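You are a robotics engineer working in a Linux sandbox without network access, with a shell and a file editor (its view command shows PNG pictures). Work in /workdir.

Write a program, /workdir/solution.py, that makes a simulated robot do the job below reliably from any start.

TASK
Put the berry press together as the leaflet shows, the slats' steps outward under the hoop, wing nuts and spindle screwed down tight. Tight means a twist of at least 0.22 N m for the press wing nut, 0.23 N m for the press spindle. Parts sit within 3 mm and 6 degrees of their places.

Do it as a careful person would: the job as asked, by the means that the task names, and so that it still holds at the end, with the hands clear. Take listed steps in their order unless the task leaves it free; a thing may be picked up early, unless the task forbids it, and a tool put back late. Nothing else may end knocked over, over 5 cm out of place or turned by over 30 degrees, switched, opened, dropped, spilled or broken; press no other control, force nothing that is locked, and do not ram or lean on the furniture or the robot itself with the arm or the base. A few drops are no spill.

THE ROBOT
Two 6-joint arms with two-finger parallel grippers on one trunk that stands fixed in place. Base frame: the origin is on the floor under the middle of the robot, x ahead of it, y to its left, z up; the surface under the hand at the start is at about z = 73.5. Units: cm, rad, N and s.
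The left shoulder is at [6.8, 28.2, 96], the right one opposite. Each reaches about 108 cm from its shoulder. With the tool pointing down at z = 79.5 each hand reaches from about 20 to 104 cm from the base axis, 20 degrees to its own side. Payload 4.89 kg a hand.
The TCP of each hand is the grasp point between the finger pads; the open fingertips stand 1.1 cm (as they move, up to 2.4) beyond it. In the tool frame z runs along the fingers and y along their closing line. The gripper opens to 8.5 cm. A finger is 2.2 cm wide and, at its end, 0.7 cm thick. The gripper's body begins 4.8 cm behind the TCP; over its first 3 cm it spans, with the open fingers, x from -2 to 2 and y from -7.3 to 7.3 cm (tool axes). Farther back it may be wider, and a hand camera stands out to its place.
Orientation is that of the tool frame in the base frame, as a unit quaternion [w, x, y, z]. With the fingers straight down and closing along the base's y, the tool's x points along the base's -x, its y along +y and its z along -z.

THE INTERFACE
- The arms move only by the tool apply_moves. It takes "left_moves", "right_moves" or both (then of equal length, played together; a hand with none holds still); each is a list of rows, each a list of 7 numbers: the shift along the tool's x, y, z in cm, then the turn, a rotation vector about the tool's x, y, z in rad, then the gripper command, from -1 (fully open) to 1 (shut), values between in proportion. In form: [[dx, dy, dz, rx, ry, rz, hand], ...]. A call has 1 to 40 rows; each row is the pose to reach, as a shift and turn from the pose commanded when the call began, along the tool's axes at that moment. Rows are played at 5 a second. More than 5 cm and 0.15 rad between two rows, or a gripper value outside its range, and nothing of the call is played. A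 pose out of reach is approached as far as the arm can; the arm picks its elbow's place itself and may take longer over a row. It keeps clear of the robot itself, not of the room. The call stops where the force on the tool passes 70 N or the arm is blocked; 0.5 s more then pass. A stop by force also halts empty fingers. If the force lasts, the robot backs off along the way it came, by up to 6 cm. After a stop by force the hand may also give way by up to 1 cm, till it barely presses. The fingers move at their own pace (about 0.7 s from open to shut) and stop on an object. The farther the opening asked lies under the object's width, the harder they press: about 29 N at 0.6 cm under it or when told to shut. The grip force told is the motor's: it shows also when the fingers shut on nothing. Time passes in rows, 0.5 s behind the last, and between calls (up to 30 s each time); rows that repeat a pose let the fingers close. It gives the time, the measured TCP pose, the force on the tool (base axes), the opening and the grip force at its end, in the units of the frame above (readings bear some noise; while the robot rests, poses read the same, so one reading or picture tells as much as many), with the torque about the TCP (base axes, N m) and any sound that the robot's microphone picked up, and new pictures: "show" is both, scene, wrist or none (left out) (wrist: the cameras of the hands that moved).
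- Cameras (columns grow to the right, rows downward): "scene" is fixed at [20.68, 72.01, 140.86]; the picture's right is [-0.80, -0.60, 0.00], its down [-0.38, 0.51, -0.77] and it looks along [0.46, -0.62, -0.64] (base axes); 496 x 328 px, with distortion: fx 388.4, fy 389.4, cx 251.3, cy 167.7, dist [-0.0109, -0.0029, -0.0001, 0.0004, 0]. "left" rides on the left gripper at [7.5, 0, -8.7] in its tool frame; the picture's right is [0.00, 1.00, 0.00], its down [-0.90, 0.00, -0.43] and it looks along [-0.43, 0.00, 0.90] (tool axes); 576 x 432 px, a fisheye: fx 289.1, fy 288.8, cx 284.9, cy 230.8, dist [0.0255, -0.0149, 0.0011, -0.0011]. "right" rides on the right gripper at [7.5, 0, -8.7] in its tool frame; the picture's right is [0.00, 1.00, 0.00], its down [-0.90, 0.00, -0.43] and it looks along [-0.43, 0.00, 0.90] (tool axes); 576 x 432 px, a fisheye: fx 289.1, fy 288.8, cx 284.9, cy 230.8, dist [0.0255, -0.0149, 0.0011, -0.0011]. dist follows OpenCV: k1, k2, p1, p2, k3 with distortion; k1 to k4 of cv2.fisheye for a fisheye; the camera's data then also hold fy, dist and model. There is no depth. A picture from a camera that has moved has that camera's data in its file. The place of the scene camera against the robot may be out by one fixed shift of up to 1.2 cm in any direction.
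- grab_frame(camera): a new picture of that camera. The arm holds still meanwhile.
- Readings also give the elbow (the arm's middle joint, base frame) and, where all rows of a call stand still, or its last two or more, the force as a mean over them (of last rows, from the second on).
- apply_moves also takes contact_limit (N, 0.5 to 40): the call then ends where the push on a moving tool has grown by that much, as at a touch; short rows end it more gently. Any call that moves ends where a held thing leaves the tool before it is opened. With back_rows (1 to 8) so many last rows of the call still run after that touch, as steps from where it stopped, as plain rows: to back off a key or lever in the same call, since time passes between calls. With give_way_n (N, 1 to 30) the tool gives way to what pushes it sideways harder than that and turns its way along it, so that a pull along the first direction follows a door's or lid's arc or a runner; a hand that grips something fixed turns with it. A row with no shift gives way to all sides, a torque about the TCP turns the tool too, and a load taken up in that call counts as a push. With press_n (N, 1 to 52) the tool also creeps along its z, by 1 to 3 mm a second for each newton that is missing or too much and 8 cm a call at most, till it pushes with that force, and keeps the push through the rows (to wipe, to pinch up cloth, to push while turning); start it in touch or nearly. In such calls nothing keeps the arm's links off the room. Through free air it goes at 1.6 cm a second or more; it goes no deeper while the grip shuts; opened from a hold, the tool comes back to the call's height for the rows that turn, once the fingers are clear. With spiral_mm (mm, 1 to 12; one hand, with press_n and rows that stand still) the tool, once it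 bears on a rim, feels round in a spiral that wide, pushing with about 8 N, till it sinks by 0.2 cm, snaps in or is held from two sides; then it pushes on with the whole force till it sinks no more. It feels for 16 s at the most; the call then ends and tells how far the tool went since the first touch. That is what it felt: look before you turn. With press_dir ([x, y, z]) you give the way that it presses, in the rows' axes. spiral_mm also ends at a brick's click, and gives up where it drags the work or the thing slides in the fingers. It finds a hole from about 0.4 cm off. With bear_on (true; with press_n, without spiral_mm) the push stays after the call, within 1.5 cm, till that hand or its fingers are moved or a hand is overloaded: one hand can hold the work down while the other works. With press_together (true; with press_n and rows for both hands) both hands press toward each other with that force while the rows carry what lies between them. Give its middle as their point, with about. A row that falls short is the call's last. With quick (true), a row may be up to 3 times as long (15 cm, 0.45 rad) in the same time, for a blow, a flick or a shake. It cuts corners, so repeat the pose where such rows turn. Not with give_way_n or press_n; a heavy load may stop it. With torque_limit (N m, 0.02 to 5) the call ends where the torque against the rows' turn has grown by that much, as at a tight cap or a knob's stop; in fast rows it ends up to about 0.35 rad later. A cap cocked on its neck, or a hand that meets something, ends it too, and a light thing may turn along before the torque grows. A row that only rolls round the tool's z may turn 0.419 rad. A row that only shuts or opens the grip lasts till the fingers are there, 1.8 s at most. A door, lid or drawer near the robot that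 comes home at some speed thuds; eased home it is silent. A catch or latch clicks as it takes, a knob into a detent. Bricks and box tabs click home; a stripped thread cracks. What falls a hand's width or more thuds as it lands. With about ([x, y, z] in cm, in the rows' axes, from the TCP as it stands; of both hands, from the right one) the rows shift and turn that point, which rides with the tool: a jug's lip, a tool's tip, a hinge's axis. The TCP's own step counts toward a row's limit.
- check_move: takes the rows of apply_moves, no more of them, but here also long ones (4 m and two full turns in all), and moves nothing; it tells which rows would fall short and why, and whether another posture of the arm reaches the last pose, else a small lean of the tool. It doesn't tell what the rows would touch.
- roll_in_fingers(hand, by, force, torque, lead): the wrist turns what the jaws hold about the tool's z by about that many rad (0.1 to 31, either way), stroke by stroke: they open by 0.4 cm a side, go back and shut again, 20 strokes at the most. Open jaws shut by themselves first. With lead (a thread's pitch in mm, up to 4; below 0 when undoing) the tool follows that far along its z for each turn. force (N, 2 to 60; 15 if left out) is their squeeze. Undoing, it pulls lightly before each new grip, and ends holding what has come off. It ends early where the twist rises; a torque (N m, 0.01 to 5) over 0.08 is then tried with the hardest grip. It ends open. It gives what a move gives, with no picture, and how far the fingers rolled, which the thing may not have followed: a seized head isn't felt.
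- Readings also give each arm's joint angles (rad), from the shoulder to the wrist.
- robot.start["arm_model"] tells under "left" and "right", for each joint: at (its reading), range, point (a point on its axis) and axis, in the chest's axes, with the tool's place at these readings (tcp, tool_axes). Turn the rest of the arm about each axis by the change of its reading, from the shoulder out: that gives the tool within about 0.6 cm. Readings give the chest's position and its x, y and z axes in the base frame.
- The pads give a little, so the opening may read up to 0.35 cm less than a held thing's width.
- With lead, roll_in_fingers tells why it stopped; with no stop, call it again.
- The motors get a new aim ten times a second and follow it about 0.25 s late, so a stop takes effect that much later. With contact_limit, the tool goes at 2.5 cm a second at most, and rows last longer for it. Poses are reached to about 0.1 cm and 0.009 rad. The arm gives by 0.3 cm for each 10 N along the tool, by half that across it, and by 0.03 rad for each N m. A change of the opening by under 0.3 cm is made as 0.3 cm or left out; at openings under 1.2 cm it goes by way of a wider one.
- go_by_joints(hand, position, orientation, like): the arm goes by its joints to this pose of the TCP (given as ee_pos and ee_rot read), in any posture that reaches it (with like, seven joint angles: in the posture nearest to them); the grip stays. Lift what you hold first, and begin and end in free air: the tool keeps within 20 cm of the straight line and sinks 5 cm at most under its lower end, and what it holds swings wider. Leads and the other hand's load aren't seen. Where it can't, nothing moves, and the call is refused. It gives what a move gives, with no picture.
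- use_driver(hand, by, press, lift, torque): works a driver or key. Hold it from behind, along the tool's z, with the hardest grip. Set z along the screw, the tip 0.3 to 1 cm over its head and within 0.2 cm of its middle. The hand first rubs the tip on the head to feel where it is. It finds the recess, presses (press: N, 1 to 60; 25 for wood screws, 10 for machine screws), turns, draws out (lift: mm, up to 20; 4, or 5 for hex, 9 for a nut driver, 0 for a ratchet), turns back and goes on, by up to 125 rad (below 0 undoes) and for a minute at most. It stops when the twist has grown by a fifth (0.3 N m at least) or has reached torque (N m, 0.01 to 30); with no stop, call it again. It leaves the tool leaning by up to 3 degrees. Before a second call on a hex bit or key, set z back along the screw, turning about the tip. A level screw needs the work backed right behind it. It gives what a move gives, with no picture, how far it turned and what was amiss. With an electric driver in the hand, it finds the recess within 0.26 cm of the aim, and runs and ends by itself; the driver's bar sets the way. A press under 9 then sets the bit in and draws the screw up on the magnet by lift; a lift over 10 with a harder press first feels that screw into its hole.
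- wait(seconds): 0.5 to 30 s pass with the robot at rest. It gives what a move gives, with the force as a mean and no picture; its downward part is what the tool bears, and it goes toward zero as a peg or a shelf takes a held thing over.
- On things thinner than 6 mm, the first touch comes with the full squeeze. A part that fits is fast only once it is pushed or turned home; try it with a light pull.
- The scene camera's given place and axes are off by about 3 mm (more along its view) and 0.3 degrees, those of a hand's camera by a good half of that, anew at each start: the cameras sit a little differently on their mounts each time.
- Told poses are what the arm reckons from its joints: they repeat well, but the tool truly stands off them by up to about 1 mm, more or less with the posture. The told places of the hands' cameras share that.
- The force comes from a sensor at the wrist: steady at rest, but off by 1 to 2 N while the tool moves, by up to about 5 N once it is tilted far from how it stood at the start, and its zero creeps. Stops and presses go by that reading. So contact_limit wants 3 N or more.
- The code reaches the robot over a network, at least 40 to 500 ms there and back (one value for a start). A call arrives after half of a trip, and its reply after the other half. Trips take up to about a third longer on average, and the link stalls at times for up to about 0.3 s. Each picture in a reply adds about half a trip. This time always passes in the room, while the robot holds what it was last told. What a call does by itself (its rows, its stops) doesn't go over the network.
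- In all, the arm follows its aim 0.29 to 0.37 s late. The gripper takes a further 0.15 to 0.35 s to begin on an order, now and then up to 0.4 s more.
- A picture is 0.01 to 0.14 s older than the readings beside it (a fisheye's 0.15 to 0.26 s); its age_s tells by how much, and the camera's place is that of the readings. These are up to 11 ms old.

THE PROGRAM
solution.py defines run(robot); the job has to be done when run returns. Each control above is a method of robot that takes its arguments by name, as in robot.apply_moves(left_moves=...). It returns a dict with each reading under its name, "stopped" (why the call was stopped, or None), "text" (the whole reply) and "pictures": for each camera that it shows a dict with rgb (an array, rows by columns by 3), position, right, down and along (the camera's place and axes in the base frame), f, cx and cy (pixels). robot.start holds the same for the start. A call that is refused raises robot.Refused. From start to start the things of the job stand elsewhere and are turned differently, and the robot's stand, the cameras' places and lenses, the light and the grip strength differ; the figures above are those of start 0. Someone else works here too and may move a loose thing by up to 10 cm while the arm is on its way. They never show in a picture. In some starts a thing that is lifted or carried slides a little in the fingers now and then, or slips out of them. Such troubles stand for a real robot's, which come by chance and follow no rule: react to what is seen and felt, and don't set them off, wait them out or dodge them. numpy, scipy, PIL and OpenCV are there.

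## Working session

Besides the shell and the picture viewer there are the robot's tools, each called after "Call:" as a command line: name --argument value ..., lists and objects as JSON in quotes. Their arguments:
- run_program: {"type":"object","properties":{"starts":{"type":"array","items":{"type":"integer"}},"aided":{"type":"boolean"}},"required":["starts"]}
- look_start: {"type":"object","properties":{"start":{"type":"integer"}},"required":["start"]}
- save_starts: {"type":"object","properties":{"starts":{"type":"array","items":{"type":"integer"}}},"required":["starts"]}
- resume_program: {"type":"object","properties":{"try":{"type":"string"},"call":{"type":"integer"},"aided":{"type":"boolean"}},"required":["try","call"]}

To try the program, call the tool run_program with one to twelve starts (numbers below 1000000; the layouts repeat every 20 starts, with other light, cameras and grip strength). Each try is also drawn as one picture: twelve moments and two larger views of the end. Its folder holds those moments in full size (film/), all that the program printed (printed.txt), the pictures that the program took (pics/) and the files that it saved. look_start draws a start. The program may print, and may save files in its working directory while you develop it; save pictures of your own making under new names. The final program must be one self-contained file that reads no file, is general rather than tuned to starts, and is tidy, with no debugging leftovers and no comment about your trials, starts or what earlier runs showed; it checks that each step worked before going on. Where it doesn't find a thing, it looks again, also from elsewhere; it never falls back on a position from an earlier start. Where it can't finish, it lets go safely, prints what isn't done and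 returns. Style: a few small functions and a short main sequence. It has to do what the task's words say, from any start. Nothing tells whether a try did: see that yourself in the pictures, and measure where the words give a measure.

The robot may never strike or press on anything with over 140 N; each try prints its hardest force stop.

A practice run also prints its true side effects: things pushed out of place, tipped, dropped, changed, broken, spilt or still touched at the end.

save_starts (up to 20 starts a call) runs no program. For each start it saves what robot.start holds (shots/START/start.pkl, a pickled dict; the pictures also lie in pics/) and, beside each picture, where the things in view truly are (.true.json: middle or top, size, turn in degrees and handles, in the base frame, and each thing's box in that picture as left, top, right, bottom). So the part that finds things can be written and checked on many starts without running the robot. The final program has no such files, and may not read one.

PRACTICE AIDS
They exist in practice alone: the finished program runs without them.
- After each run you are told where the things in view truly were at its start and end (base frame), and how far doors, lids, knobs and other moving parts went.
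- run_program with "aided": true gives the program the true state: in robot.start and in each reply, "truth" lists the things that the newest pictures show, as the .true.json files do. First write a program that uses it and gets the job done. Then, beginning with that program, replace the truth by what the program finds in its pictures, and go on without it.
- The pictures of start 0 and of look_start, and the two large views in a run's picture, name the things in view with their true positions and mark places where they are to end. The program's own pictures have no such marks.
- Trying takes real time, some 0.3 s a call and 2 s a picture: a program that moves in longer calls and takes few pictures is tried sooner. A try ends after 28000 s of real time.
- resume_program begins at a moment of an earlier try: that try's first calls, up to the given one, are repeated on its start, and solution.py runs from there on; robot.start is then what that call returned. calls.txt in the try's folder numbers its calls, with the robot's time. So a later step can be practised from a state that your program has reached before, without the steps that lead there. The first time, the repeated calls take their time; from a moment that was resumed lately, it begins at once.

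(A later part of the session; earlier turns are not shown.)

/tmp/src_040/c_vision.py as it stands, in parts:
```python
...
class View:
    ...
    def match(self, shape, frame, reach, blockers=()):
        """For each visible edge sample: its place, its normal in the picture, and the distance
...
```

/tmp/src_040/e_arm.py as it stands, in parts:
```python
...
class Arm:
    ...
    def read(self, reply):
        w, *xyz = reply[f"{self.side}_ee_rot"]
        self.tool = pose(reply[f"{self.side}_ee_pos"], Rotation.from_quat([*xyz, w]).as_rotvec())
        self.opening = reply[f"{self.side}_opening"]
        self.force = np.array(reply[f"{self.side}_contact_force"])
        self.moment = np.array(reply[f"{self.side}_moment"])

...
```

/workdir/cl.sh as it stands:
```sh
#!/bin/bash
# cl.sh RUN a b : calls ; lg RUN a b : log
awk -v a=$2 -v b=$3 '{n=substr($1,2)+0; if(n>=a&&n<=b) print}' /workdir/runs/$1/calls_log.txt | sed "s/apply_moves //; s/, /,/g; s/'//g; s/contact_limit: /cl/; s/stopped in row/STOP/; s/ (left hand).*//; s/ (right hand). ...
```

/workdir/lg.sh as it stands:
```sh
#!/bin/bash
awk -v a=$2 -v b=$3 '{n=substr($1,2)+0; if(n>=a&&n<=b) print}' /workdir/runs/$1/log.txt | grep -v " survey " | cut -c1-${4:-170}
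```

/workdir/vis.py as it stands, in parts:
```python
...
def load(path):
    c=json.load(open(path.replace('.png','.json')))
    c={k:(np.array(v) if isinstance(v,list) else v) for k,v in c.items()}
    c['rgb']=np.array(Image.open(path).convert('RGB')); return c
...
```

View /tmp/a.png

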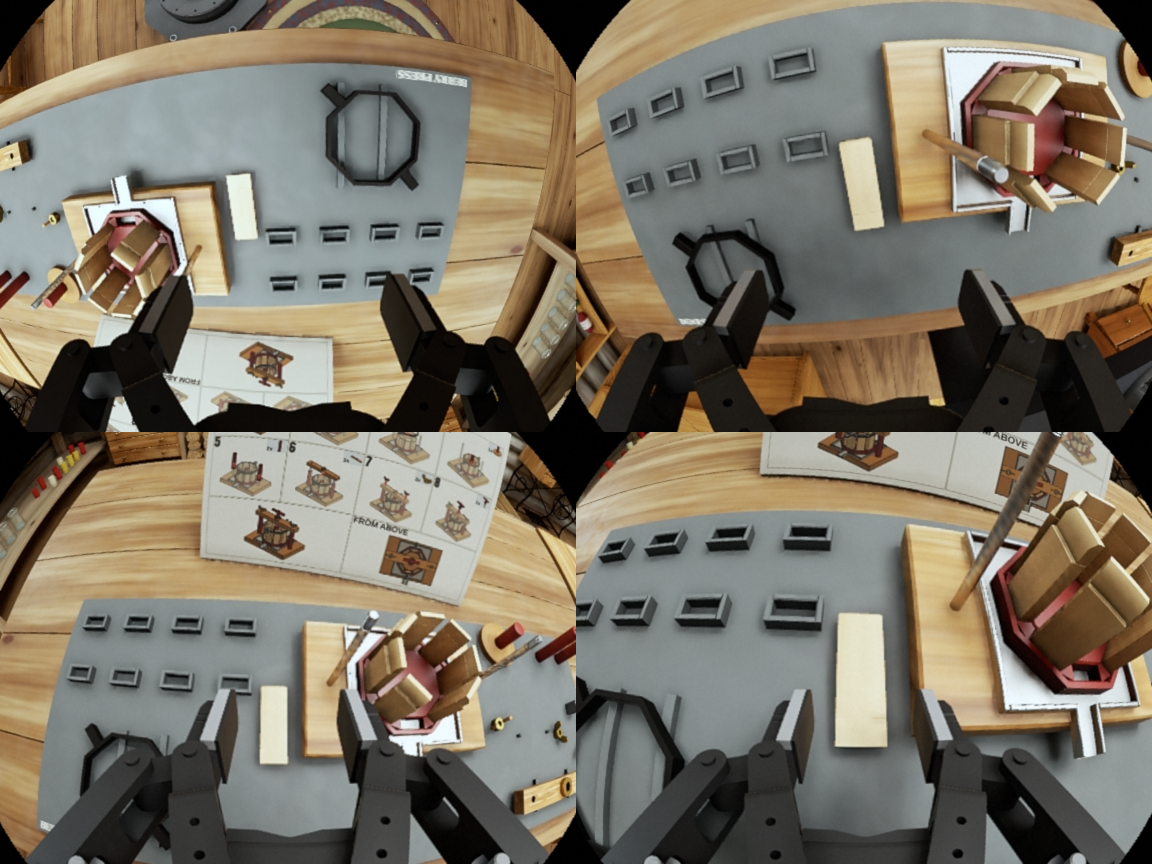

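```bash
cd /workdir && cat > /tmp/t.py <<'E'
import pickle,glob,numpy as np
D=pickle.load(open('runs/040_start22/dbg.pkl','rb'))
t=D['views'][-1]['truth']
print(type(t), len(t)); 
for x in (t if isinstance(t,list) else list(t.items()))[:3]: print(str(x)[:600])
E
python3 - < /tmp/t.py; ./lg.sh 040_start22 205 760 150 | grep -v "twist\|stroke\|lowered\| miss\|held\|gripped\|sight\|PLAN\|TEXT\|base \[\|placed [0-7] " | head -70
```

```text
<class 'list'> 16
{'name': 'berry press base', 'centre': [61.9, 5.6, 82.5], 'size': [23.0, 17.8, 16.2], 'yaw': -91.0, 'tilt': 0, 'foot_top_z': [74.4, 90.6]}
{'name': 'basket slat', 'centre': [63.1, 10.2, 81.2], 'size': [1.1, 2.8, 8.5], 'yaw': 89.0, 'tilt': 0, 'foot_top_z': [77.0, 85.5]}
{'name': 'basket slat', 'centre': [67.7, 5.5, 81.2], 'size': [1.1, 2.8, 8.5], 'yaw': -1.0, 'tilt': 0, 'foot_top_z': [77.0, 85.5]}
c213 v71 hoop 1.65 -0.20
c214 v71 hoop 1.50 -0.20
c215 v71 hoop 1.35 -0.20
c216 v71 hoop 1.20 -0.70
c217 v71 hoop 1.05 0.10
c218 v71 hoop 0.90 1.80
c219 v71 hoop 0.75 0.10
c220 v71 hoop 0.60 0.10
c221 v71 hoop 0.45 0.10
c222 v71 hoop 0.30 0.30
c223 v71 hoop 0.15 0.50
c224 v71 hoop 0.08 0.60
c225 v71 hoop 0.01 1.10
c226 v71 hoop -0.06 3.60
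c227 v71 hoop -0.06 4.60
c228 v71 hoop -0.06 3.90
c232 v72 placed 8 hoop [-0.04 0.11 0.07] 1.00 0.50 0.85
c238 v74 TROUBLE the plunger is not where it was
c246 v77 placed 8 hoop [-0.06 0.14 0.02] 1.10 0.48 0.75
c279 v89 placed 9 plunger [-0. -0.02 -0.09] 0.10 0.66 1.00
c298 v95 placed 10 pillar [-0.01 -0.06 0.04] 0.17 0.83 1.00
c318 v101 placed 11 pillar [-0. 0.01 0.07] 0.12 0.78 1.00
c343 v107 placed 12 beam [0.05 -0.08 0.13] 0.45 0.85 0.99
c427 v113 placed 13 wing nut [-0.01 -0.06 0.05] 0.00 0.70 1.00
c514 v119 placed 14 wing nut [0.01 0.04 0.01] 0.01 0.70 1.00
c526 v123 set down spindle 3.55 [63.06 5.57 86.78]r[134.2 0. 0.]
c546 v127 straighten [0.07 0.07 -2.18]d[0.8 -0.6 0.]
c601 v128 placed 15 spindle [0.03 -0.04 0.02] 0.02 0.57 1.00
c607 v131 placed 8 hoop [-0.26 0.21 0.] 1.90 0.41 0.66
c613 v134 placed 8 hoop [-0.28 0.23 -0.04] 1.83 0.38 0.62
c630 v140 strays hoop [0.38]
c630 v140 TROUBLE no hoop was found
c639 v143 placed 8 hoop [-0.26 0.23 -0.02] 1.95 0.42 0.71
c656 v149 strays hoop [0.43]
c656 v149 at hoop [-0.25 0.21 9.65]r[0.4 -1.3 -1.9] 0.43
c666 v151 hoop 0.50 1.20
c667 v151 hoop 0.35 1.70
c668 v151 hoop 0.20 1.30
c669 v151 hoop 0.13 2.20
c670 v151 hoop 0.06 1.70
c671 v151 hoop -0.01 2.00
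c672 v151 hoop -0.08 1.80
c673 v151 hoop -0.15 2.50
c674 v151 hoop -0.15 2.40
c675 v151 hoop -0.15 2.60
c679 v152 placed 8 hoop [0.01 0.07 -0.07] 0.49 0.53 0.80
c688 v155 placed 8 hoop [0.01 0.05 -0.02] 1.15 0.42 0.73
c690 v155 JOB DONE
c709 v156 placed 13 wing nut [0. -0.06 0.03] 0.01 0.68 1.00
c709 v156 TIGHTCHECK 13 0.03:0.12 0.07:0.11 0.11:0.08 0.16:0.08 0.19:0.05 0.24:0.04 0.28:0.00 0.32:-0.05 0.35:0.04 0.39:0.10 0.43:0.22 0.47:0.32 turne
c731 v157 placed 14 wing nut [0.02 0.02 0.01] 0.01 0.72 1.00
c731 v157 TIGHTCHECK 14 0.04:0.06 0.08:0.08 0.12:0.02 0.16:0.02 0.20:-0.01 0.23:-0.01 0.28:-0.04 0.32:-0.08 0.36:0.07 0.39:0.11 0.43:0.24 0.47:0.25 0.
c745 v158 placed 15 spindle [0.03 -0.05 0.02] 0.03 0.56 1.00
c745 v158 TIGHTCHECK 15 0.03:0.14 0.07:0.13 0.11:0.11 0.15:0.15 0.19:0.34 turned 0.01
c747 v158 END real 4327.09 cpu 481.89
```

```bash
cd /workdir && cat > /tmp/t.py <<'E'
import pickle,glob,numpy as np,re
for d in sorted(glob.glob('runs/040_*')):
    D=pickle.load(open(d+'/dbg.pkl','rb'))
    L=open(d+'/log.txt').read().splitlines()
    marks=[(int(re.match(r'c\d+ v(\d+)',l).group(1)),int(l.split()[3])) for l in L if ' placed ' in l and int(l.split()[3])>=8]
    oh,op=[],[]
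    for v,st in marks:
        t=D['views'][v]['truth']
        g=lambda n:[x for x in t if n in x['name']]
        b=g('base')
        if not b: continue
        b=b[0]; yaw=np.radians(b['yaw']+90); o=np.array(b['centre'][:2])+1.13*np.array([np.cos(yaw),np.sin(yaw)])
        for n,out in(('hoop',oh),('plunger',op)):
            h=g(n)
            if h:
                e=np.array(h[0]['centre'][:2])-o
                if np.hypot(*e)<2: out.append(f"{st}:{e[0]*10:.0f},{e[1]*10:.0f}")
    print(d[-7:],'H',' '.join(oh)); print('        P',' '.join(op))
print(set(x['name'] for v in D['views'] for x in v['truth']))
E
python3 - < /tmp/t.py
```

```text
start10 H 8:-3,-2 8:-3,-2 8:4,-6 9:3,-7 10:4,-8 11:3,-7 12:3,-7 13:3,-7 14:3,-6 15:3,-7 8:3,-7 8:3,-7 8:-0,-1 8:-0,-1 13:-0,-1 14:-0,-1 15:-0,-1
        P 9:3,-2 10:3,-2 11:3,-2 12:3,-2 13:3,-2 14:3,-1 15:1,-1 8:1,-1 8:1,-1 8:1,-0 8:1,-0 13:1,-0 14:1,-0 15:1,-0
start11 H 8:-0,1 9:-0,1 10:-0,1 11:-0,1 12:-0,0 13:-0,0 14:-0,1 15:-0,0 8:-0,0 13:-0,0 14:-0,0 15:-0,1
        P 9:-1,-2 10:-1,-2 11:-1,-2 12:-1,-2 13:-1,-2 14:-1,-1 15:-2,-1 8:-2,-1 13:-2,-1 14:-2,-1 15:-2,-1
start12 H 8:-4,1 8:-4,1 8:1,1 9:1,1 10:1,1 11:1,1 12:1,1 13:1,1 14:-0,1 15:-0,2 8:-0,2 13:-0,2 14:-0,2 15:-0,2
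        P 9:-0,0 10:-0,0 11:-0,0 12:-0,0 13:-0,0 14:-0,-1 15:-0,0 8:-0,0 13:-0,0 14:-0,0 15:-0,0
start15 H 8:-0,0 9:-0,0 10:-0,0 11:-0,-1 12:-0,-1 13:-0,-1 14:1,-1 15:1,-1 8:1,-1 13:1,-1 14:-0,0 15:-0,0
        P 9:-1,1 10:-1,1 11:-1,0 12:-1,0 13:-1,0 14:-1,0 15:-1,0 8:-1,0 13:-1,0 14:-1,1 15:-1,1
start16 H 
        P 
start17 H 8:-0,1 9:-0,0 10:-0,0 11:-0,0 12:-0,0 13:-0,0 14:-0,0 15:-0,0 8:-0,0 13:-0,0 14:-0,0 15:-0,0
        P 9:-0,1 10:-0,1 11:-0,1 12:-0,1 13:-0,1 14:-0,1 15:-0,1 8:-0,1 13:-0,1 14:-0,1 15:-0,1
start20 H 8:1,0 9:1,0 10:-0,0 11:-0,0 12:-0,0 13:-0,0 14:-0,0 15:-1,0 8:-1,0 13:-0,0 14:-1,0 15:-0,0
        P 9:-2,0 10:-2,0 11:-2,0 12:-2,0 13:-2,0 14:-2,0 15:-2,-1 8:-2,-1 13:-2,-1 14:-2,-1 15:-2,-1
start22 H 8:-1,1 8:-1,1 9:-1,1 10:-1,1 11:-2,1 12:-3,2 13:-3,2 14:-3,2 15:-3,2 8:-3,2 8:-3,2 8:-3,2 8:-0,1 8:-0,1 13:-0,1 14:-0,0 15:-0,0
        P 9:-0,-1 10:-0,-1 11:-0,-1 12:-0,-1 13:-0,-1 14:-0,-1 15:-1,-1 8:-1,-1 8:-1,-1 8:-1,-1 8:-1,0 8:-1,0 13:-1,0 14:-1,0 15:-1,-1
start23 H 8:-0,0 9:-0,0 10:-0,0 11:-0,0 12:-0,0 12:-0,0 8:-0,0 12:-0,0 13:-0,0 14:-0,0 15:-1,-1 8:-1,-1 13:-1,-1 14:-1,-1 15:-1,-1
        P 9:-0,0 10:-0,0 11:-0,0 12:-0,0 12:-0,0 8:-0,0 12:-0,0 13:-0,0 14:-0,0 15:-0,2 8:-0,2 13:-0,2 14:-0,3 15:-0,3
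start26 H 8:-1,1 9:-1,1 10:-1,2 11:-1,2 12:-1,2 13:-2,1 14:-1,2 15:-1,1 8:-1,1 13:-1,1 14:-1,1 15:-1,1
        P 9:1,-1 10:1,-1 11:1,-1 12:1,-1 13:-0,-2 14:1,-1 15:2,0 8:2,0 13:2,0 14:2,0 15:2,0
_start3 H 8:-1,-1 9:-1,-1 10:-1,-1 11:-1,-1 12:-1,-2 13:-1,-2 14:-1,-2 15:-1,-1 8:-1,-1 13:-2,-2 14:-2,-2 15:-2,-2
        P 9:-1,-1 10:-1,-1 11:-1,-1 12:-1,-1 13:-1,-1 14:-1,0 15:-2,0 8:-2,0 13:-2,0 14:-2,0 15:-2,0
_start7 H 8:5,0 8:5,0 8:-0,-3 9:-1,-3 10:-1,-3 11:-1,-3 12:-1,-3 13:-0,-2 14:-1,-2 15:-1,-2 8:-1,-2 13:-1,-2 14:-1,-2 15:-1,-2
        P 9:-2,1 10:-2,1 11:-2,1 12:-2,1 13:-1,1 14:-1,1 15:-1,1 8:-1,1 13:-1,1 14:-1,1 15:-1,1
{'basket slat', 'press wing nut', 'berry press base', 'pressing plunger', 'basket hoop', 'press pillar', 'press beam'}
```

```bash
cd /workdir && ./lg.sh 040_start10 250 860 150 | grep "hoop\|TROUBLE\|plunger\|miss" | head -100
```

```text
c253 v84 sight hoop left [61.04 35.04 75.17]r[9.1 -0.4 0.9] [0.01 0.01 0.05]d[0.9 -0.2 0.2] 0.49
c258 v85 held hoop [-0.13 0.02 0.04]d[-0.1 -0.2 0.1] 0.53 1.20
c261 v86 held hoop [0.01 -0.01 0.01]d[0. -0. 0.] 0.60 1.20
c261 v86 miss [0.12 0.13 -5.31]d[0.3 -0.3 -0.2] lag [0. 0. 0.]d[-0.3 0.3 0.]
c263 v87 miss [-0.02 0.09 -0.03]d[0.3 -0.3 -0.3] lag [0.05 -0.02 -0.]d[-0.3 0.3 0.2]
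c265 v87 hoop 1.65 -1.40
c266 v87 hoop 1.50 -0.50
c267 v87 hoop 1.35 -0.70
c268 v87 hoop 1.20 -1.10
c269 v87 hoop 1.05 -1.10
c270 v87 hoop 0.90 -1.00
c271 v87 hoop 0.75 0.30
c272 v87 hoop 0.60 1.60
c273 v87 hoop 0.45 0.70
c274 v87 hoop 0.30 -0.20
c275 v87 hoop 0.15 1.70
c276 v87 hoop 0.08 0.00
c277 v87 hoop 0.01 1.40
c278 v87 hoop -0.06 1.10
c279 v87 hoop -0.13 1.70
c280 v87 hoop -0.20 0.60
c281 v87 hoop -0.27 3.30
c282 v87 hoop -0.27 3.50
c283 v87 hoop -0.27 3.50
c287 v88 placed 8 hoop [-0.3 -0.23 -0.11] 1.20 0.51 0.80
c293 v91 placed 8 hoop [-0.31 -0.25 -0.13] 2.16 0.50 0.77
c293 v91 TROUBLE the hoop does not sit in its place
c314 v100 strays hoop [0.45]
c314 v100 at hoop [-0.3 -0.22 9.6]r[1.3 -1.6 0.9] 0.45
c314 v100 PLAN hoop 1.50 True left [6.9 -0. 2.6]r[180. 0. 180.] 1.20
c320 v102 sight hoop left [72.45 5.65 83.86]r[-177.7 0.9 -0.9] [-0.05 -0.04 -0.03]d[-0. 0.7 0.3] 0.46
c325 v102 hoop 0.50 1.60
c326 v102 hoop 0.35 1.50
c327 v102 hoop 0.20 2.20
c328 v102 hoop 0.13 2.60
c329 v102 hoop 0.13 1.90
c330 v102 hoop 0.06 1.60
c331 v102 hoop -0.01 2.40
c332 v102 hoop -0.01 2.10
c333 v102 hoop -0.08 1.40
c334 v102 hoop -0.15 1.60
c335 v102 hoop -0.22 2.40
c336 v102 hoop -0.22 2.30
c337 v102 hoop -0.22 2.00
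c338 v102 hoop -0.29 4.80
c339 v102 hoop -0.29 5.70
c340 v102 hoop -0.29 5.00
c344 v103 placed 8 hoop [-0.03 -0.12 -0.22] 1.83 0.19 0.51
c344 v103 PLAN plunger -0.19 True right [0. 0. 6.52]r[0. 0. 180.] 2.10
c350 v105 sight plunger right [77.41 -13.2 74.29]r[-168.1 -0. 0.] [0.09 -0.02 -0.01]d[-0. -0. 0.5] 0.78
c355 v106 held plunger [0.01 0. 0.01]d[-0. 0. -0.] 0.68 2.16
c357 v107 held plunger [-0. -0.01 -0.]d[0. -0. 0.] 0.67 2.16
c357 v107 miss [0.07 0.01 -5.25]d[0.1 0.1 -0.1] lag [-0.09 -0. -0.05]d[-0.1 -0.1 0.4]
c359 v108 miss [0.04 -0.02 0.03]d[0.1 0.3 -0.2] lag [-0.05 0. -0.03]d[-0.1 -0.3 0.1]
c371 v109 held plunger [0. -0.02 -0.]d[0. 0. 0.] 0.66 2.16
c371 v109 miss [-0.03 0.06 -5.31]d[-0.1 0.2 -0.1] lag [-0.01 -0.05 0.01]d[0.2 -0.2 0.2]
c373 v110 miss [-0.07 0.11 -0.]d[-0. 0.1 -0.1] lag [0.06 -0.07 0.]d[0. -0.1 0.1]
c393 v111 held plunger [0.01 -0.01 -0.]d[0. 0. 0.] 0.63 2.16
c393 v111 miss [0.01 -0.05 -5.28]d[-0.1 -0.2 -0.1] lag [0.01 0. -0.02]d[0.2 0.2 0.1]
c395 v112 miss [0.02 0. -0.]d[-0.1 -0.2 -0.1] lag [0.02 -0. 0.]d[0.1 0.2 0.1]
c405 v113 placed 9 plunger [0.27 -0.2 -0.03] 0.31 0.65 1.00
c418 v117 miss [0.05 -0.05 -0.01]d[0.1 0.1 0.2] lag [0. 0. 0.]d[-0.1 -0.1 -0.3]
c420 v118 miss [-0.03 0.07 -0.07]d[0.1 0.1 0.] lag [-0.01 -0.04 0.07]d[-0.1 -0.1 -0.]
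c437 v123 miss [-0.09 -0.05 -0.34]d[0. 0.1 -0.] lag [0.01 -0.04 -0.01]d[-0. -0.1 -0.2]
c439 v124 miss [-0.05 0.06 -0.05]d[0. 0.1 0.] lag [0.04 -0.04 0.05]d[-0. -0.1 0.]
c457 v129 miss [0.15 0.07 -0.22]d[0.1 0. -0.] lag [-0.09 0.04 -0.08]d[0. -0.1 0.]
c459 v130 miss [0.14 0.01 0.12]d[0.1 0. 0.] lag [-0.15 0.01 -0.12]d[-0.1 -0. 0.]
c479 v135 miss [-0.07 0.11 -0.23]d[0.5 0.2 -0.5] lag [0.06 -0. -0.11]d[-0.5 -0.2 0.1]
c481 v136 miss [-0.01 0.11 0.17]d[0.5 0.2 0.1] lag [0.04 -0.09 -0.17]d[-0.5 -0.2 -0.1]
c568 v141 miss [0.17 -0.13 -0.81]d[0.1 0.3 0.1] lag [-0.1 0.05 -0.]d[-0.1 -0.3 0.2]
c570 v142 miss [0.11 -0.04 0.02]d[0.1 0.5 0.2] lag [-0.11 0.06 -0.02]d[-0.1 -0.5 -0.2]
c663 v148 miss [0.4 0.03 -1.79]d[-0.1 0. -1.4] lag [0. 0. 0.]d[0.1 -0. 0.5]
c665 v149 miss [0.06 -0.08 0.04]d[-0.1 0.1 0.1] lag [0. 0.05 -0.04]d[0.1 -0.1 0.4]
c740 v155 placed 8 hoop [0.25 -0.61 -0.4] 6.98 0.41 0.66
c746 v158 placed 8 hoop [0.25 -0.61 -0.37] 7.09 0.39 0.62
c765 v164 strays hoop [0.4]
c765 v164 at hoop [0.22 -0.53 9.31]r[-0.3 2.3 8.] 0.40
c765 v164 PLAN hoop 0.77 True left [6.9 -0. 2.6]r[180. 0. 180.] 1.20
c772 v166 sight hoop left [72.95 5.43 83.59]r[0.6 2.2 7.9] [0.03 0.02 -0.01]d[-0.1 -0. 0.1] 0.44
c777 v166 hoop 0.50 0.70
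c778 v166 hoop 0.35 1.30
c779 v166 hoop 0.20 1.80
c780 v166 hoop 0.13 1.20
c781 v166 hoop 0.06 2.40
c782 v166 hoop 0.06 1.00
c783 v166 hoop -0.01 2.10
c784 v166 hoop -0.08 0.50
c785 v166 hoop -0.15 2.90
c786 v166 hoop -0.15 1.00
c787 v166 hoop -0.22 3.90
c788 v166 hoop -0.22 5.20
c789 v166 hoop -0.22 3.60
c793 v167 placed 8 hoop [-0.06 -0.14 -0.15] 0.36 0.57 0.83
c800 v170 placed 8 hoop [-0.06 -0.15 -0.13] 0.51 0.44 0.72
```

```bash
cd /workdir && cat > /tmp/t.py <<'E'
import pickle,glob,numpy as np,re
E=[]
for d in sorted(glob.glob('runs/040_*')):
    D=pickle.load(open(d+'/dbg.pkl','rb'))
    for v in D['views'][-12:]:
        t=v['truth']; g=lambda n:[x for x in t if n in x['name']]
        if len(g('nut'))==2 and g('base') and all(n['centre'][2]>88 for n in g('nut')):
            E.append(np.mean([n['centre'][:2] for n in g('nut')],0)-g('base')[0]['centre'][:2])
print(np.mean(E,0),np.std(E,0))
for d in sorted(glob.glob('runs/03[3-7]_*')+glob.glob('runs/040_*')):
    try: L=open(d+'/log.txt').read().splitlines()
    except: continue
    out=[]
    for i,l in enumerate(L):
        if 'placed 8' in l:
            prev=[m for m in L[max(0,i-4):i] if re.search(r'v\d+ hoop ',m)]
            if prev: out.append('H '+' '.join(prev[-1].split()[3:])+' -> '+l.split('hoop')[1])
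        if 'placed 9' in l:
            prev=[m for m in L[max(0,i-4):i] if 'lowered' in m]
            if prev: out.append('P '+prev[-1].split('lowered')[1].split('d[')[0]+' -> '+l.split('plunger')[1].split(']')[0]+']')
    if out: print(d[5:],' | '.join(out)[:260])
E
python3 - < /tmp/t.py
```

```text
[ 1.08825758 -0.0030303 ] [0.0312976  0.03880681]
036_start19 H -0.13 2.90 ->  [-0.05 -0.02 -0.05] 0.24 0.52 1.00 | P  [-0.03 0.06 -0.05] ->  [-0.07 0.06 -0.01]
036_start6 H -0.20 5.40 ->  [0.02 0.01 -0.11] 0.01 0.51 0.89 | P  [0.18 0.02 -0.02] ->  [0.1 -0.03 -0.02]
036_start7 H -0.13 4.10 ->  [0.01 -0.07 0.1] 1.04 0.62 0.95 | P  [0.07 0.03 0.14] ->  [0.01 -0. -0.02]
036_start9 H -0.13 5.20 ->  [-0.06 0.08 -0.03] 0.58 0.54 0.99 | P  [-0.1 0.06 -0.04] ->  [-0.15 0.01 -0.03]
037_start10 H -0.34 4.10 ->  [-0.03 0.07 -0.18] 0.28 0.46 0.76 | P  [0.04 -0.06 -0.06] ->  [0.01 -0.09 -0.09]
037_start11 H -0.27 3.90 ->  [-0.13 -0.14 -0.09] 0.96 0.56 1.00 | P  [0.08 -0.06 -0.08] ->  [0.03 -0.08 -0.06]
037_start12 H -0.20 4.00 ->  [-0.1 0.02 -0.06] 0.56 0.53 0.87 | P  [-0.13 0.02 -0.06] ->  [-0.14 -0.07 -0.02]
037_start15 H -0.20 5.10 ->  [-0. -0.09 -0.05] 0.79 0.60 1.00 | P  [0.01 -0.07 -0.09] ->  [-0.1 -0.05 -0.05]
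037_start16 H -0.13 3.60 ->  [-0.06 0.01 0.03] 0.34 0.49 0.82 | P  [0.09 0.06 -0.03] ->  [0.01 0.01 -0.01]
037_start18 H -0.27 3.50 ->  [0.06 0.03 -0.1] 0.19 0.57 0.98 | P  [0.06 -0.03 0.] ->  [-0. -0.09 -0.]
037_start20 H -0.06 4.20 ->  [0.06 0.01 0.04] 0.69 0.30 0.47 | H -0.06 4.20 ->  [0.09 0.05 0.04] 0.18 0.25 0.38
037_start21 H -0.06 3.70 ->  [-0.25 0.01 0.] 0.50 0.54 0.89 | H -0.06 3.70 ->  [-0.26 0.01 0.02] 0.54 0.55 0.87 | H -0.01 3.80 ->  [0.08 -0.11 -0.06] 0.38 0.46 0.73 | P  [-0.01 -0.09 -0.04] ->  [-0.04 -0.11 -0.02]
037_start22 H -0.13 3.90 ->  [0.03 0.16 -0.06] 1.12 0.52 0.84 | P  [0.05 0.08 -0.09] ->  [-0.01 -0.01 -0.02] | H -0.29 2.50 ->  [0. 0.02 -0.06] 0.30 0.49 0.74
037_start23 H -0.13 3.80 ->  [-0.02 -0.06 -0.03] 0.32 0.47 0.77
037_start26 H -0.20 3.10 ->  [-0.07 0.04 -0.02] 0.25 0.59 1.00 | P  [0.16 -0.05 0.03] ->  [0.09 0.01 0.04]
040_start10 H -0.27 3.50 ->  [-0.3 -0.23 -0.11] 1.20 0.51 0.80 | H -0.27 3.50 ->  [-0.31 -0.25 -0.13] 2.16 0.50 0.77 | H -0.29 5.00 ->  [-0.03 -0.12 -0.22] 1.83 0.19 0.51 | P  [0.14 -0.12 0.02] ->  [0.27 -0.2 -0.03] | H -0.22 3.60 ->  [-0.06 -0.14 -0.15] 0.36 0.57 0.83 | 
040_start11 H -0.27 4.80 ->  [0.02 0.1 -0.13] 0.41 0.56 1.00 | P  [-0.02 -0.08 -0.09] ->  [-0.06 -0.12 -0.04]
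040_start12 H -0.20 3.80 ->  [-0.34 0.09 -0.03] 0.06 0.56 0.89 | H -0.20 3.80 ->  [-0.34 0.1 -0.03] 0.60 0.54 0.83 | H -0.08 4.50 ->  [0.1 0.12 -0.03] 1.14 0.52 0.96 | P  [-0.02 0.03 0.04] ->  [-0.02 0.03 -0.01]
040_start15 H -0.06 3.90 ->  [0.04 -0.04 -0.03] 0.56 0.67 1.00 | P  [0.04 -0. -0.08] ->  [-0.03 0.03 -0.01]
040_start17 H -0.27 4.70 ->  [-0.04 0.04 -0.19] 0.52 0.46 0.95 | P  [0.02 0.09 -0.01] ->  [-0. 0.06 0.]
040_start20 H -0.20 4.20 ->  [0.07 0.03 0.01] 0.15 0.32 0.51 | P  [-0.1 0.02 -0.02] ->  [-0.12 -0.01 -0.05]
040_start22 H -0.06 3.90 ->  [-0.04 0.11 0.07] 1.00 0.50 0.85 | P  [-0.03 0.02 -0.01] ->  [-0. -0.02 -0.09] | H -0.15 2.60 ->  [0.01 0.07 -0.07] 0.49 0.53 0.80 | H -0.15 2.60 ->  [0.01 0.05 -0.02] 1.15 0.42 0.73
040_start23 H -0.20 3.80 ->  [0.03 -0.03 -0.02] 0.66 0.48 0.79 | P  [0.02 0.06 -0.03] ->  [0.02 0.03 -0.05]
040_start26 H -0.13 4.80 ->  [-0.12 0.13 -0.05] 0.42 0.59 0.99 | P  [0.17 0.03 -0.05] ->  [0.13 -0.1 -0.08]
040_start3 H -0.34 3.60 ->  [-0.05 -0.06 -0.] 0.63 0.52 0.90 | P  [-0.05 -0.03 -0.03] ->  [-0.09 -0.03 -0.06]
040_start7 H -0.41 1.80 ->  [0.44 0.04 0.03] 3.02 0.66 0.97 | H -0.41 1.80 ->  [0.47 0.07 -0.03] 4.00 0.59 0.93 | H -0.01 4.70 ->  [-0.01 -0.22 -0.03] 1.23 0.55 0.99 | P  [-0.03 0.08 -0.1] ->  [-0.11 0.12 -0.07]
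```

```bash
cd /workdir && ./lg.sh 040_start12 316 353 130 | grep -v TEXT; ./cl.sh 040_start12 329 351 | cut -c1-110; ./lg.sh 040_start7 290 330 130 | grep -v TEXT;  ./cl.sh 040_start7 306 328 | cut -c1-110
```

```text
c316 v97 held hoop [-0.08 0.02 0.06]d[-0. -0.6 0.1] 0.52 1.22
c319 v98 held hoop [0. 0.01 0.01]d[-0. -0. 0.] 0.59 1.22
c319 v98 base [0.11 0.03 0.]d[0. -0. -0.4] 0.77
c319 v98 miss [0.26 0.09 -5.]d[-0.2 0. -0.2] lag [0. 0. 0.]d[0.2 -0. -0.2]
c321 v99 base [-0.01 0.01 0.]d[-0. 0. -0.1] 0.68
c321 v99 miss [-0.01 -0.08 -0.05]d[0.2 -0.2 0.3] lag [0. 0.05 0.02]d[-0.2 0.2 -0.4]
c323 v99 hoop 1.65 -0.90
c324 v99 hoop 1.50 -0.30
c325 v99 hoop 1.35 -0.80
c326 v99 hoop 1.20 -0.60
c327 v99 hoop 1.05 0.00
c328 v99 hoop 0.90 1.70
c329 v99 hoop 0.75 -0.20
c330 v99 hoop 0.60 4.30
c331 v99 hoop 0.60 -0.90
c332 v99 hoop 0.45 2.30
c333 v99 hoop 0.45 0.60
c334 v99 hoop 0.30 3.20
c335 v99 hoop 0.30 -0.50
c336 v99 hoop 0.15 3.20
c337 v99 hoop 0.15 -1.40
c338 v99 hoop 0.08 3.50
c339 v99 hoop 0.08 -0.70
c340 v99 hoop 0.01 2.90
c341 v99 hoop 0.01 1.30
c342 v99 hoop -0.06 4.50
c343 v99 hoop -0.06 1.10
c344 v99 hoop -0.13 3.80
c345 v99 hoop -0.13 2.10
c346 v99 hoop -0.20 3.50
c347 v99 hoop -0.20 3.70
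c348 v99 hoop -0.20 3.80
c352 v100 base [0. -0.01 0.]d[-0. 0. 0.] 0.71
c352 v100 placed 8 hoop [-0.34 0.09 -0.03] 0.06 0.56 0.89
c329 t922.6 left n7 {} p[64.37,2.24,87.24] q0.508 f[0.1,-0.7,-2.0] m[-0.06,-0.15,-0.06] o1.22 g34.6 
c330 t924.7 left n7 {} p[64.4,0.78,87.23] q0.307 f[2.9,2.3,2.5] m[-0.17,0.0,-0.02] o1.22 g35.0 
c331 t926.9 left n7 {} p[64.39,2.24,87.07] q0.508 f[1.0,0.9,-2.7] m[-0.19,-0.1,-0.09] o1.22 g34.5 
c332 t929.0 left n7 {} p[64.37,0.81,87.1] q0.314 f[2.6,1.7,0.5] m[-0.17,-0.06,0.12] o1.22 g34.4 
c333 t931.1 left n7 {} p[64.35,2.24,86.95] q0.506 f[0.2,0.0,-1.2] m[-0.02,0.04,-0.07] o1.22 g34.8 
c334 t933.2 left n7 {} p[64.41,0.78,86.97] q0.311 f[3.5,1.7,1.4] m[-0.1,0.12,0.06] o1.22 g35.4 
c335 t935.3 left n7 {} p[64.39,2.27,86.82] q0.508 f[1.2,-0.3,-2.3] m[-0.12,-0.07,0.01] o1.22 g34.7 
c336 t937.4 left n7 {} p[64.39,0.8,86.77] q0.309 f[3.3,2.1,1.4] m[-0.12,0.15,0.01] o1.22 g34.5 
c337 t939.5 left n7 {} p[64.37,2.23,86.65] q0.51 f[0.2,0.6,-3.2] m[-0.05,-0.14,-0.04] o1.22 g35.0 
c338 t941.6 left n7 {} p[64.38,0.77,86.72] q0.312 f[3.2,2.0,1.7] m[-0.19,-0.04,0.06] o1.22 g34.8 
c339 t943.7 left n7 {} p[64.38,2.29,86.62] q0.508 f[0.6,0.5,-2.5] m[-0.11,-0.1,-0.02] o1.22 g35.0 
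c340 t945.9 left n7 {} p[64.42,0.8,86.67] q0.309 f[4.2,1.2,1.1] m[-0.21,0.05,0.14] o1.22 g35.3 
c341 t948.0 left n7 {} p[64.35,2.27,86.54] q0.503 f[0.3,-0.2,-0.5] m[-0.08,-0.06,-0.1] o1.22 g34.6 
c342 t950.1 left n7 {} p[64.36,0.75,86.55] q0.311 f[2.0,0.8,2.7] m[-0.1,0.11,0.14] o1.22 g34.9 
c343 t952.3 left n7 {} p[64.37,2.2,86.48] q0.503 f[-0.2,-1.6,-0.7] m[-0.32,-0.04,-0.07] o1.22 g34.9 
c344 t954.4 left n7 {} p[64.43,0.74,86.56] q0.312 f[3.0,1.6,2.0] m[-0.21,0.06,0.1] o1.22 g34.8 
c345 t956.5 left n7 {} p[64.36,2.2,86.49] q0.506 f[2.1,1.1,0.3] m[-0.22,0.05,-0.18] o1.22 g34.8 
c346 t958.6 left n7 {} p[64.34,0.77,86.46] q0.314 f[2.6,0.9,1.7] m[-0.13,0.11,0.16] o1.22 g34.5 
c347 t960.8 left n7 {} p[64.35,2.23,86.39] q0.503 f[1.1,-0.3,1.9] m[-0.04,0.13,-0.24] o1.22 g35.2 
c348 t962.9 left n7 {} p[64.37,0.77,86.45] q0.312 f[3.1,2.3,2.0] m[-0.23,0.04,0.08] o1.22 g34.4 
c349 t964.6 left n5 {} p[64.36,1.51,86.44] q0.41 f[0.6,1.0,-0.3] m[-0.05,0.0,-0.04] o1.22 g34.8 
c350 t966.3 left n3 {} p[64.36,1.51,86.44] q0.408 f[-0.1,0.7,-0.4] m[-0.09,0.0,-0.02] o2.13 g0.1 
c351 t968.0 left n5 {} p[64.44,1.51,90.91] q0.408 f[0.2,1.5,-0.7] m[-0.17,0.0,-0.02] o2.13 g0.0 
c292 v91 gripped [0.03 0.02 -0.04]d[0.1 0.4 0.1] 1.19 [-0.5 -0.1 1.1]
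c294 v92 held hoop [-0.01 -0.02 -0.05]d[0. 0.1 -0.] 0.52 1.19
c297 v93 held hoop [-0.01 0.01 -0.01]d[-0. 0. 0.] 0.60 1.19
c297 v93 base [0.02 -0.03 0.]d[-0. -0. 0.1] 0.77
c297 v93 miss [-0.12 -0.04 -5.03]d[-0.1 0. -0.2] lag [0. 0. 0.]d[0.1 -0.1 0.2]
c299 v94 base [0.03 0.03 0.]d[0. 0. -0.2] 0.70
c299 v94 miss [0.09 0.03 0.02]d[-0.1 0. -0.3] lag [-0.06 0.02 -0.02]d[0.1 -0. 0.2]
c301 v94 hoop 1.65 0.20
c302 v94 hoop 1.50 0.80
c303 v94 hoop 1.35 0.80
c304 v94 hoop 1.20 0.40
c305 v94 hoop 1.05 0.10
c306 v94 hoop 0.90 2.10
c307 v94 hoop 0.75 1.30
c308 v94 hoop 0.60 3.00
c309 v94 hoop 0.60 1.60
c310 v94 hoop 0.45 1.30
c311 v94 hoop 0.30 0.90
c312 v94 hoop 0.15 1.50
c313 v94 hoop 0.08 1.50
c314 v94 hoop 0.01 2.00
c315 v94 hoop -0.06 1.60
c316 v94 hoop -0.13 2.40
c317 v94 hoop -0.13 0.80
c318 v94 hoop -0.20 1.40
c319 v94 hoop -0.27 1.80
c320 v94 hoop -0.34 2.90
c321 v94 hoop -0.34 1.70
c322 v94 hoop -0.41 1.80
c326 v95 base [0. -0.02 0.]d[-0. -0. 0.1] 0.69
c326 v95 placed 8 hoop [0.44 0.04 0.03] 3.02 0.66 0.97
c306 t852.3 left n7 {} p[79.32,-4.21,87.44] q0.3 f[-0.4,0.1,1.1] m[-0.12,-0.02,0.07] o1.19 g19.8 
c307 t854.3 left n7 {} p[79.28,-2.75,87.21] q0.499 f[-1.9,-0.7,0.3] m[0.03,0.15,-0.09] o1.19 g19.5 
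c308 t856.4 left n7 {} p[79.3,-4.21,87.11] q0.305 f[-1.5,-1.5,2.0] m[-0.06,0.07,0.19] o1.19 g19.1 
c309 t858.4 left n7 {} p[79.31,-2.64,87.05] q0.504 f[-0.3,-0.8,0.6] m[-0.04,0.06,0.06] o1.19 g19.6 
c310 t860.5 left n7 {} p[79.31,-4.2,86.93] q0.305 f[-0.7,0.8,0.3] m[0.0,-0.02,0.13] o1.19 g20.0 
c311 t862.5 left n7 {} p[79.31,-2.67,86.77] q0.508 f[-0.1,-1.1,-0.1] m[0.04,0.01,0.06] o1.19 g19.8 
c312 t864.6 left n7 {} p[79.28,-4.23,86.67] q0.305 f[-1.0,0.4,0.5] m[-0.1,-0.01,0.12] o1.19 g19.9 
c313 t866.6 left n7 {} p[79.32,-2.66,86.54] q0.501 f[-0.3,-0.3,0.5] m[0.08,-0.11,-0.01] o1.19 g19.8 
c314 t868.6 left n7 {} p[79.32,-4.21,86.47] q0.305 f[-0.9,-0.6,1.0] m[-0.02,-0.08,0.1] o1.19 g20.1 
c315 t870.7 left n7 {} p[79.32,-2.68,86.38] q0.497 f[-0.4,0.5,0.6] m[0.06,-0.09,-0.15] o1.19 g20.2 
c316 t872.7 left n7 {} p[79.31,-4.21,86.35] q0.305 f[-1.6,-0.2,1.4] m[0.05,0.05,0.12] o1.19 g19.6 
c317 t874.8 left n7 {} p[79.28,-2.7,86.33] q0.503 f[-1.6,0.1,-0.2] m[-0.01,-0.02,-0.16] o1.19 g19.8 
c318 t876.8 left n7 {} p[79.21,-4.21,86.33] q0.305 f[-1.7,-1.0,0.4] m[0.01,0.01,0.18] o1.19 g20.0 
c319 t878.8 left n7 {} p[79.35,-2.66,86.26] q0.506 f[-0.5,-1.7,0.8] m[0.0,-0.11,0.0] o1.19 g19.2 
c320 t880.9 left n7 {} p[79.36,-4.18,86.16] q0.311 f[-0.6,-0.7,1.9] m[0.06,-0.05,0.22] o1.19 g19.5 
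c321 t882.9 left n7 {} p[79.32,-2.74,86.15] q0.503 f[-0.9,-2.0,0.7] m[-0.18,-0.11,-0.02] o1.19 g19.8 
c322 t885.0 left n7 {} p[79.29,-4.19,86.1] q0.311 f[0.4,-0.4,0.8] m[0.03,0.05,0.27] o1.19 g19.7 
c323 t886.6 left n5 {} p[79.39,-3.45,86.17] q0.401 f[1.3,-1.3,1.1] m[-0.01,-0.23,-0.05] o1.19 g19.6 
c324 t888.3 left n3 {} p[79.4,-3.45,86.08] q0.401 f[-0.9,-0.2,1.1] m[0.02,-0.14,0.01] o2.05 g0.1 
c325 t889.9 left n5 {} p[79.41,-3.48,90.62] q0.401 f[-0.4,0.1,0.3] m[-0.02,-0.04,-0.01] o2.05 g0.0 
c327 t896.1 left n24 {} p[40.78,58.69,106.18] q-0.798 f[-0.9,0.0,-0.1] m[-0.01,-0.12,0.0] o2.05 g0.0 
c328 t897.4 left n3 {} p[40.79,58.7,106.18] q-0.798 f[-0.7,0.2,-0.2] m[-0.04,-0.09,0.0] o2.05 g0.1 
```

```bash
cd /workdir && cat > /tmp/t.py <<'E'
import pickle,glob,numpy as np,re
for d in sorted(glob.glob('runs/03[3-9]_*')+glob.glob('runs/040_*')):
    try: L=open(d+'/log.txt').read().splitlines()
    except: continue
    for i,l in enumerate(L):
        if ' placed ' in l:
            w=l.split(); s,c=float(w[-2]),float(w[-1])
            if c>0 and 0.22<s/np.sqrt(c)<0.45: print(d[5:],l[:70],'edge %.2f new %.2f'%(s/c,s/np.sqrt(c)))
E
python3 - < /tmp/t.py | cut -c1-140 | head -60; ./lg.sh 040_start23 315 345 130 | grep -v TEXT
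```

```text
036_start7 c193 v66 placed 7 slat [-0.44 -0.23 -0.07] 2.20 0.20 0.46 edge 0.43 new 0.29
036_start7 c228 v79 placed 7 slat [0.08 -0.23 0.03] 3.01 0.25 0.56 edge 0.45 new 0.33
036_start7 c274 v100 placed 7 slat [0.15 -0.2 -0.75] 3.14 0.20 0.47 edge 0.43 new 0.29
036_start7 c320 v121 placed 7 slat [0.16 -0.21 -0.83] 2.58 0.18 0.39 edge 0.46 new 0.29
036_start7 c367 v139 placed 7 slat [0.55 -0.25 -0.19] 2.22 0.18 0.40 edge 0.45 new 0.28
036_start7 c397 v150 placed 7 slat [-0.05 -0.23 -0.02] 2.26 0.16 0.37 edge 0.43 new 0.26
037_start10 c246 v77 placed 9 plunger [-0.02 0.02 -0.2] 0.75 0.29 0.92 edge 0.32 new 0.30
037_start17 c123 v38 placed 3 slat [0.54 -0.36 -0.24] 5.50 0.13 0.26 edge 0.50 new 0.25
037_start17 c123 v38 placed 4 slat [-0.25 0.34 -0.04] 2.10 0.18 0.42 edge 0.43 new 0.28
037_start17 c123 v38 placed 5 slat [-0.6 -0.31 -0.02] 2.50 0.13 0.29 edge 0.45 new 0.24
037_start17 c123 v38 placed 6 slat [0.04 -0.14 0.07] 2.96 0.16 0.34 edge 0.47 new 0.27
037_start17 c123 v38 placed 7 slat [-0.7 -0.25 -0.11] 4.61 0.12 0.25 edge 0.48 new 0.24
037_start17 c157 v50 placed 4 slat [-0.2 0.92 0.05] 2.92 0.13 0.29 edge 0.45 new 0.24
037_start17 c157 v50 placed 6 slat [0.5 0.22 0.11] 0.99 0.21 0.43 edge 0.49 new 0.32
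037_start17 c274 v89 placed 7 slat [-0.18 -0.64 -0.38] 1.29 0.20 0.43 edge 0.47 new 0.30
037_start17 c294 v98 placed 7 slat [-0.21 -0.24 -0.3] 2.33 0.25 0.54 edge 0.46 new 0.34
037_start17 c314 v107 placed 7 slat [-0.65 -0.23 0.13] 1.74 0.23 0.47 edge 0.49 new 0.34
037_start17 c334 v116 placed 7 slat [-0.66 -0.25 0.12] 2.21 0.23 0.46 edge 0.50 new 0.34
037_start17 c354 v125 placed 7 slat [-0.2 -0.23 -0.42] 2.65 0.25 0.55 edge 0.45 new 0.34
037_start17 c374 v134 placed 7 slat [-0.62 -0.21 -0.91] 1.34 0.20 0.44 edge 0.45 new 0.30
037_start17 c394 v143 placed 7 slat [-0.32 -0.26 -0.46] 2.63 0.25 0.53 edge 0.47 new 0.34
037_start17 c414 v152 placed 7 slat [-0.29 -0.23 -0.13] 2.36 0.24 0.51 edge 0.47 new 0.34
037_start17 c434 v161 placed 7 slat [0.17 -0.49 -0.6] 1.27 0.27 0.58 edge 0.47 new 0.35
037_start17 c454 v170 placed 7 slat [-0.23 -0.21 -0.31] 2.33 0.24 0.56 edge 0.43 new 0.32
037_start17 c474 v179 placed 7 slat [-0.17 -0.68 -0.32] 1.47 0.22 0.50 edge 0.44 new 0.31
037_start17 c494 v188 placed 7 slat [-0.6 -0.23 -0.8] 1.68 0.22 0.44 edge 0.50 new 0.33
037_start17 c514 v197 placed 7 slat [-0.28 -0.29 -0.44] 2.10 0.24 0.54 edge 0.44 new 0.33
037_start20 c233 v72 placed 8 hoop [0.06 0.01 0.04] 0.69 0.30 0.47 edge 0.64 new 0.44
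037_start20 c239 v75 placed 8 hoop [0.09 0.05 0.04] 0.18 0.25 0.38 edge 0.66 new 0.41
037_start20 c245 v78 placed 8 hoop [0.07 0.05 0.06] 0.17 0.22 0.34 edge 0.65 new 0.38
037_start20 c269 v89 placed 8 hoop [0.07 0.04 0.03] 0.05 0.23 0.36 edge 0.64 new 0.38
037_start20 c307 v103 placed 0 slat [0.19 0.36 -0.68] 1.65 0.22 0.43 edge 0.51 new 0.34
037_start20 c307 v103 placed 1 slat [0.29 -0.14 0.03] 5.48 0.34 0.67 edge 0.51 new 0.42
037_start20 c351 v119 placed 0 slat [0.44 0.18 -0.9] 1.32 0.33 0.65 edge 0.51 new 0.41
037_start20 c351 v119 placed 1 slat [0.24 -0.14 -0.07] 5.38 0.26 0.54 edge 0.48 new 0.35
037_start20 c442 v145 placed 0 slat [0.15 0.37 -0.79] 1.91 0.31 0.59 edge 0.53 new 0.40
037_start20 c442 v145 placed 1 slat [-0.25 -0.01 -0.4] 5.08 0.27 0.59 edge 0.46 new 0.35
037_start20 c540 v172 placed 0 slat [0.12 0.39 -0.44] 0.94 0.31 0.57 edge 0.54 new 0.41
037_start20 c540 v172 placed 1 slat [0.08 -0.14 -0.04] 2.84 0.35 0.74 edge 0.47 new 0.41
037_start20 c638 v199 placed 0 slat [0.26 0.37 -0.75] 0.65 0.28 0.53 edge 0.53 new 0.38
037_start20 c638 v199 placed 1 slat [0.1 -0.04 -0.47] 1.56 0.24 0.53 edge 0.45 new 0.33
037_start20 c736 v226 placed 0 slat [0.18 0.37 -0.78] 0.90 0.30 0.59 edge 0.51 new 0.39
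037_start20 c736 v226 placed 1 slat [0.04 -0.04 -0.52] 1.22 0.28 0.60 edge 0.47 new 0.36
037_start20 c834 v253 placed 0 slat [0.48 0.18 -0.9] 0.81 0.27 0.50 edge 0.54 new 0.38
037_start20 c834 v253 placed 1 slat [0.34 -0.14 -0.03] 5.57 0.32 0.64 edge 0.50 new 0.40
037_start20 c932 v280 placed 0 slat [0.14 0.42 -0.25] 2.73 0.31 0.60 edge 0.52 new 0.40
037_start20 c932 v280 placed 1 slat [-0.45 -0.06 -0.49] 1.23 0.21 0.44 edge 0.48 new 0.32
037_start20 c1030 v307 placed 0 slat [0.15 0.48 -0.75] 2.93 0.34 0.64 edge 0.53 new 0.42
037_start20 c1030 v307 placed 1 slat [0.33 -0.11 -0.13] 5.36 0.29 0.58 edge 0.50 new 0.38
037_start20 c1128 v334 placed 1 slat [0.13 -0.13 -0.03] 3.53 0.30 0.60 edge 0.50 new 0.39
037_start20 c1226 v361 placed 0 slat [0.14 0.48 -0.65] 1.48 0.34 0.62 edge 0.55 new 0.43
037_start20 c1226 v361 placed 1 slat [0.04 -0.02 -0.57] 1.37 0.23 0.50 edge 0.46 new 0.33
037_start20 c1324 v388 placed 1 slat [0.19 -0.14 -0.08] 3.69 0.24 0.51 edge 0.47 new 0.34
037_start20 c1422 v415 placed 0 slat [0.22 0.38 -0.56] 0.75 0.22 0.45 edge 0.49 new 0.33
037_start20 c1422 v415 placed 1 slat [0.04 -0.05 -0.45] 1.27 0.23 0.53 edge 0.43 new 0.32
037_start22 c222 v66 placed 6 slat [-0.58 0.27 -0.34] 2.91 0.14 0.33 edge 0.42 new 0.24
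037_start23 c97 v36 placed 2 slat [0.12 -0.55 -0.23] 3.93 0.15 0.36 edge 0.42 new 0.25
037_start23 c97 v36 placed 5 slat [0.17 -0.03 0.25] 1.92 0.25 0.48 edge 0.52 new 0.36
037_start23 c97 v36 placed 6 slat [-0.62 0.22 -0.29] 3.39 0.16 0.36 edge 0.44 new 0.27
037_start23 c148 v50 placed 2 slat [-1.07 0.18 -0.44] 3.79 0.28 0.65 edge 0.43 new 0.35
c315 v94 held beam [0.1 0.02 0.26]d[0.1 0. 0.1] 0.65 3.40
c315 v94 base [-0.02 -0.06 -0.]d[0. -0. -0.1] 0.71
c315 v94 miss [-0.09 0.07 -0.14]d[-0.3 0. 0.1] lag [0.09 -0.05 0.05]d[0.3 0.1 -0.1]
c317 v95 base [0.01 0.01 -0.]d[0. -0. 0.] 0.72
c317 v95 miss [-0.07 0.12 -0.06]d[-0.3 0. 0.1] lag [0.09 -0.12 0.06]d[0.3 -0. -0.1]
c319 v95 lowered [0.08 -0.06 3.72]d[-0. -0. -0.2] [0.9 0.3 -0.5] [0. 0.15 -0.01]
c321 v95 lowered [0.02 -0.01 3.79]d[-0. -0. -0.2] [0.5 0.3 -0.8] [-0.05 0.08 0.02]
c323 v95 lowered [0.01 0.01 3.08]d[-0. -0. 0.3] [0.5 0.2 -0.6] [-0.06 0.1 0.03]
c324 v95 lowered [-0.01 -0.05 1.39]d[-0.4 -0. 0.3] [0.2 0.5 2.1] [-0.23 0.05 0.03]
c325 v95 lowered [-0.01 -0.04 1.39]d[0. 0.1 0.3] [-2.1 -3.1 1.6] [0.03 0.09 0.03]
c327 v95 lowered [-0.01 -0.02 1.25]d[0. 0.1 -0.5] [-1.6 -3.2 1.5] [-0.1 0.16 0.08]
c330 v96 base [-0.02 0.05 0.]d[0. 0. 0.2] 0.60
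c330 v96 placed 12 beam [0.02 0.12 1.14] 4.28 0.56 0.83
c339 v99 base [0.01 0.06 0.]d[-0. -0. -0.2] 0.60
c339 v99 placed 12 beam [0.05 0.01 1.24] 4.57 0.67 0.80
c339 v99 TROUBLE the beam does not sit in its place
c345 v102 base [0.01 0.01 0.]d[-0. -0. -0.1] 0.59
c345 v102 placed 8 hoop [0.03 -0.03 -0.05] 0.79 0.28 0.56
```

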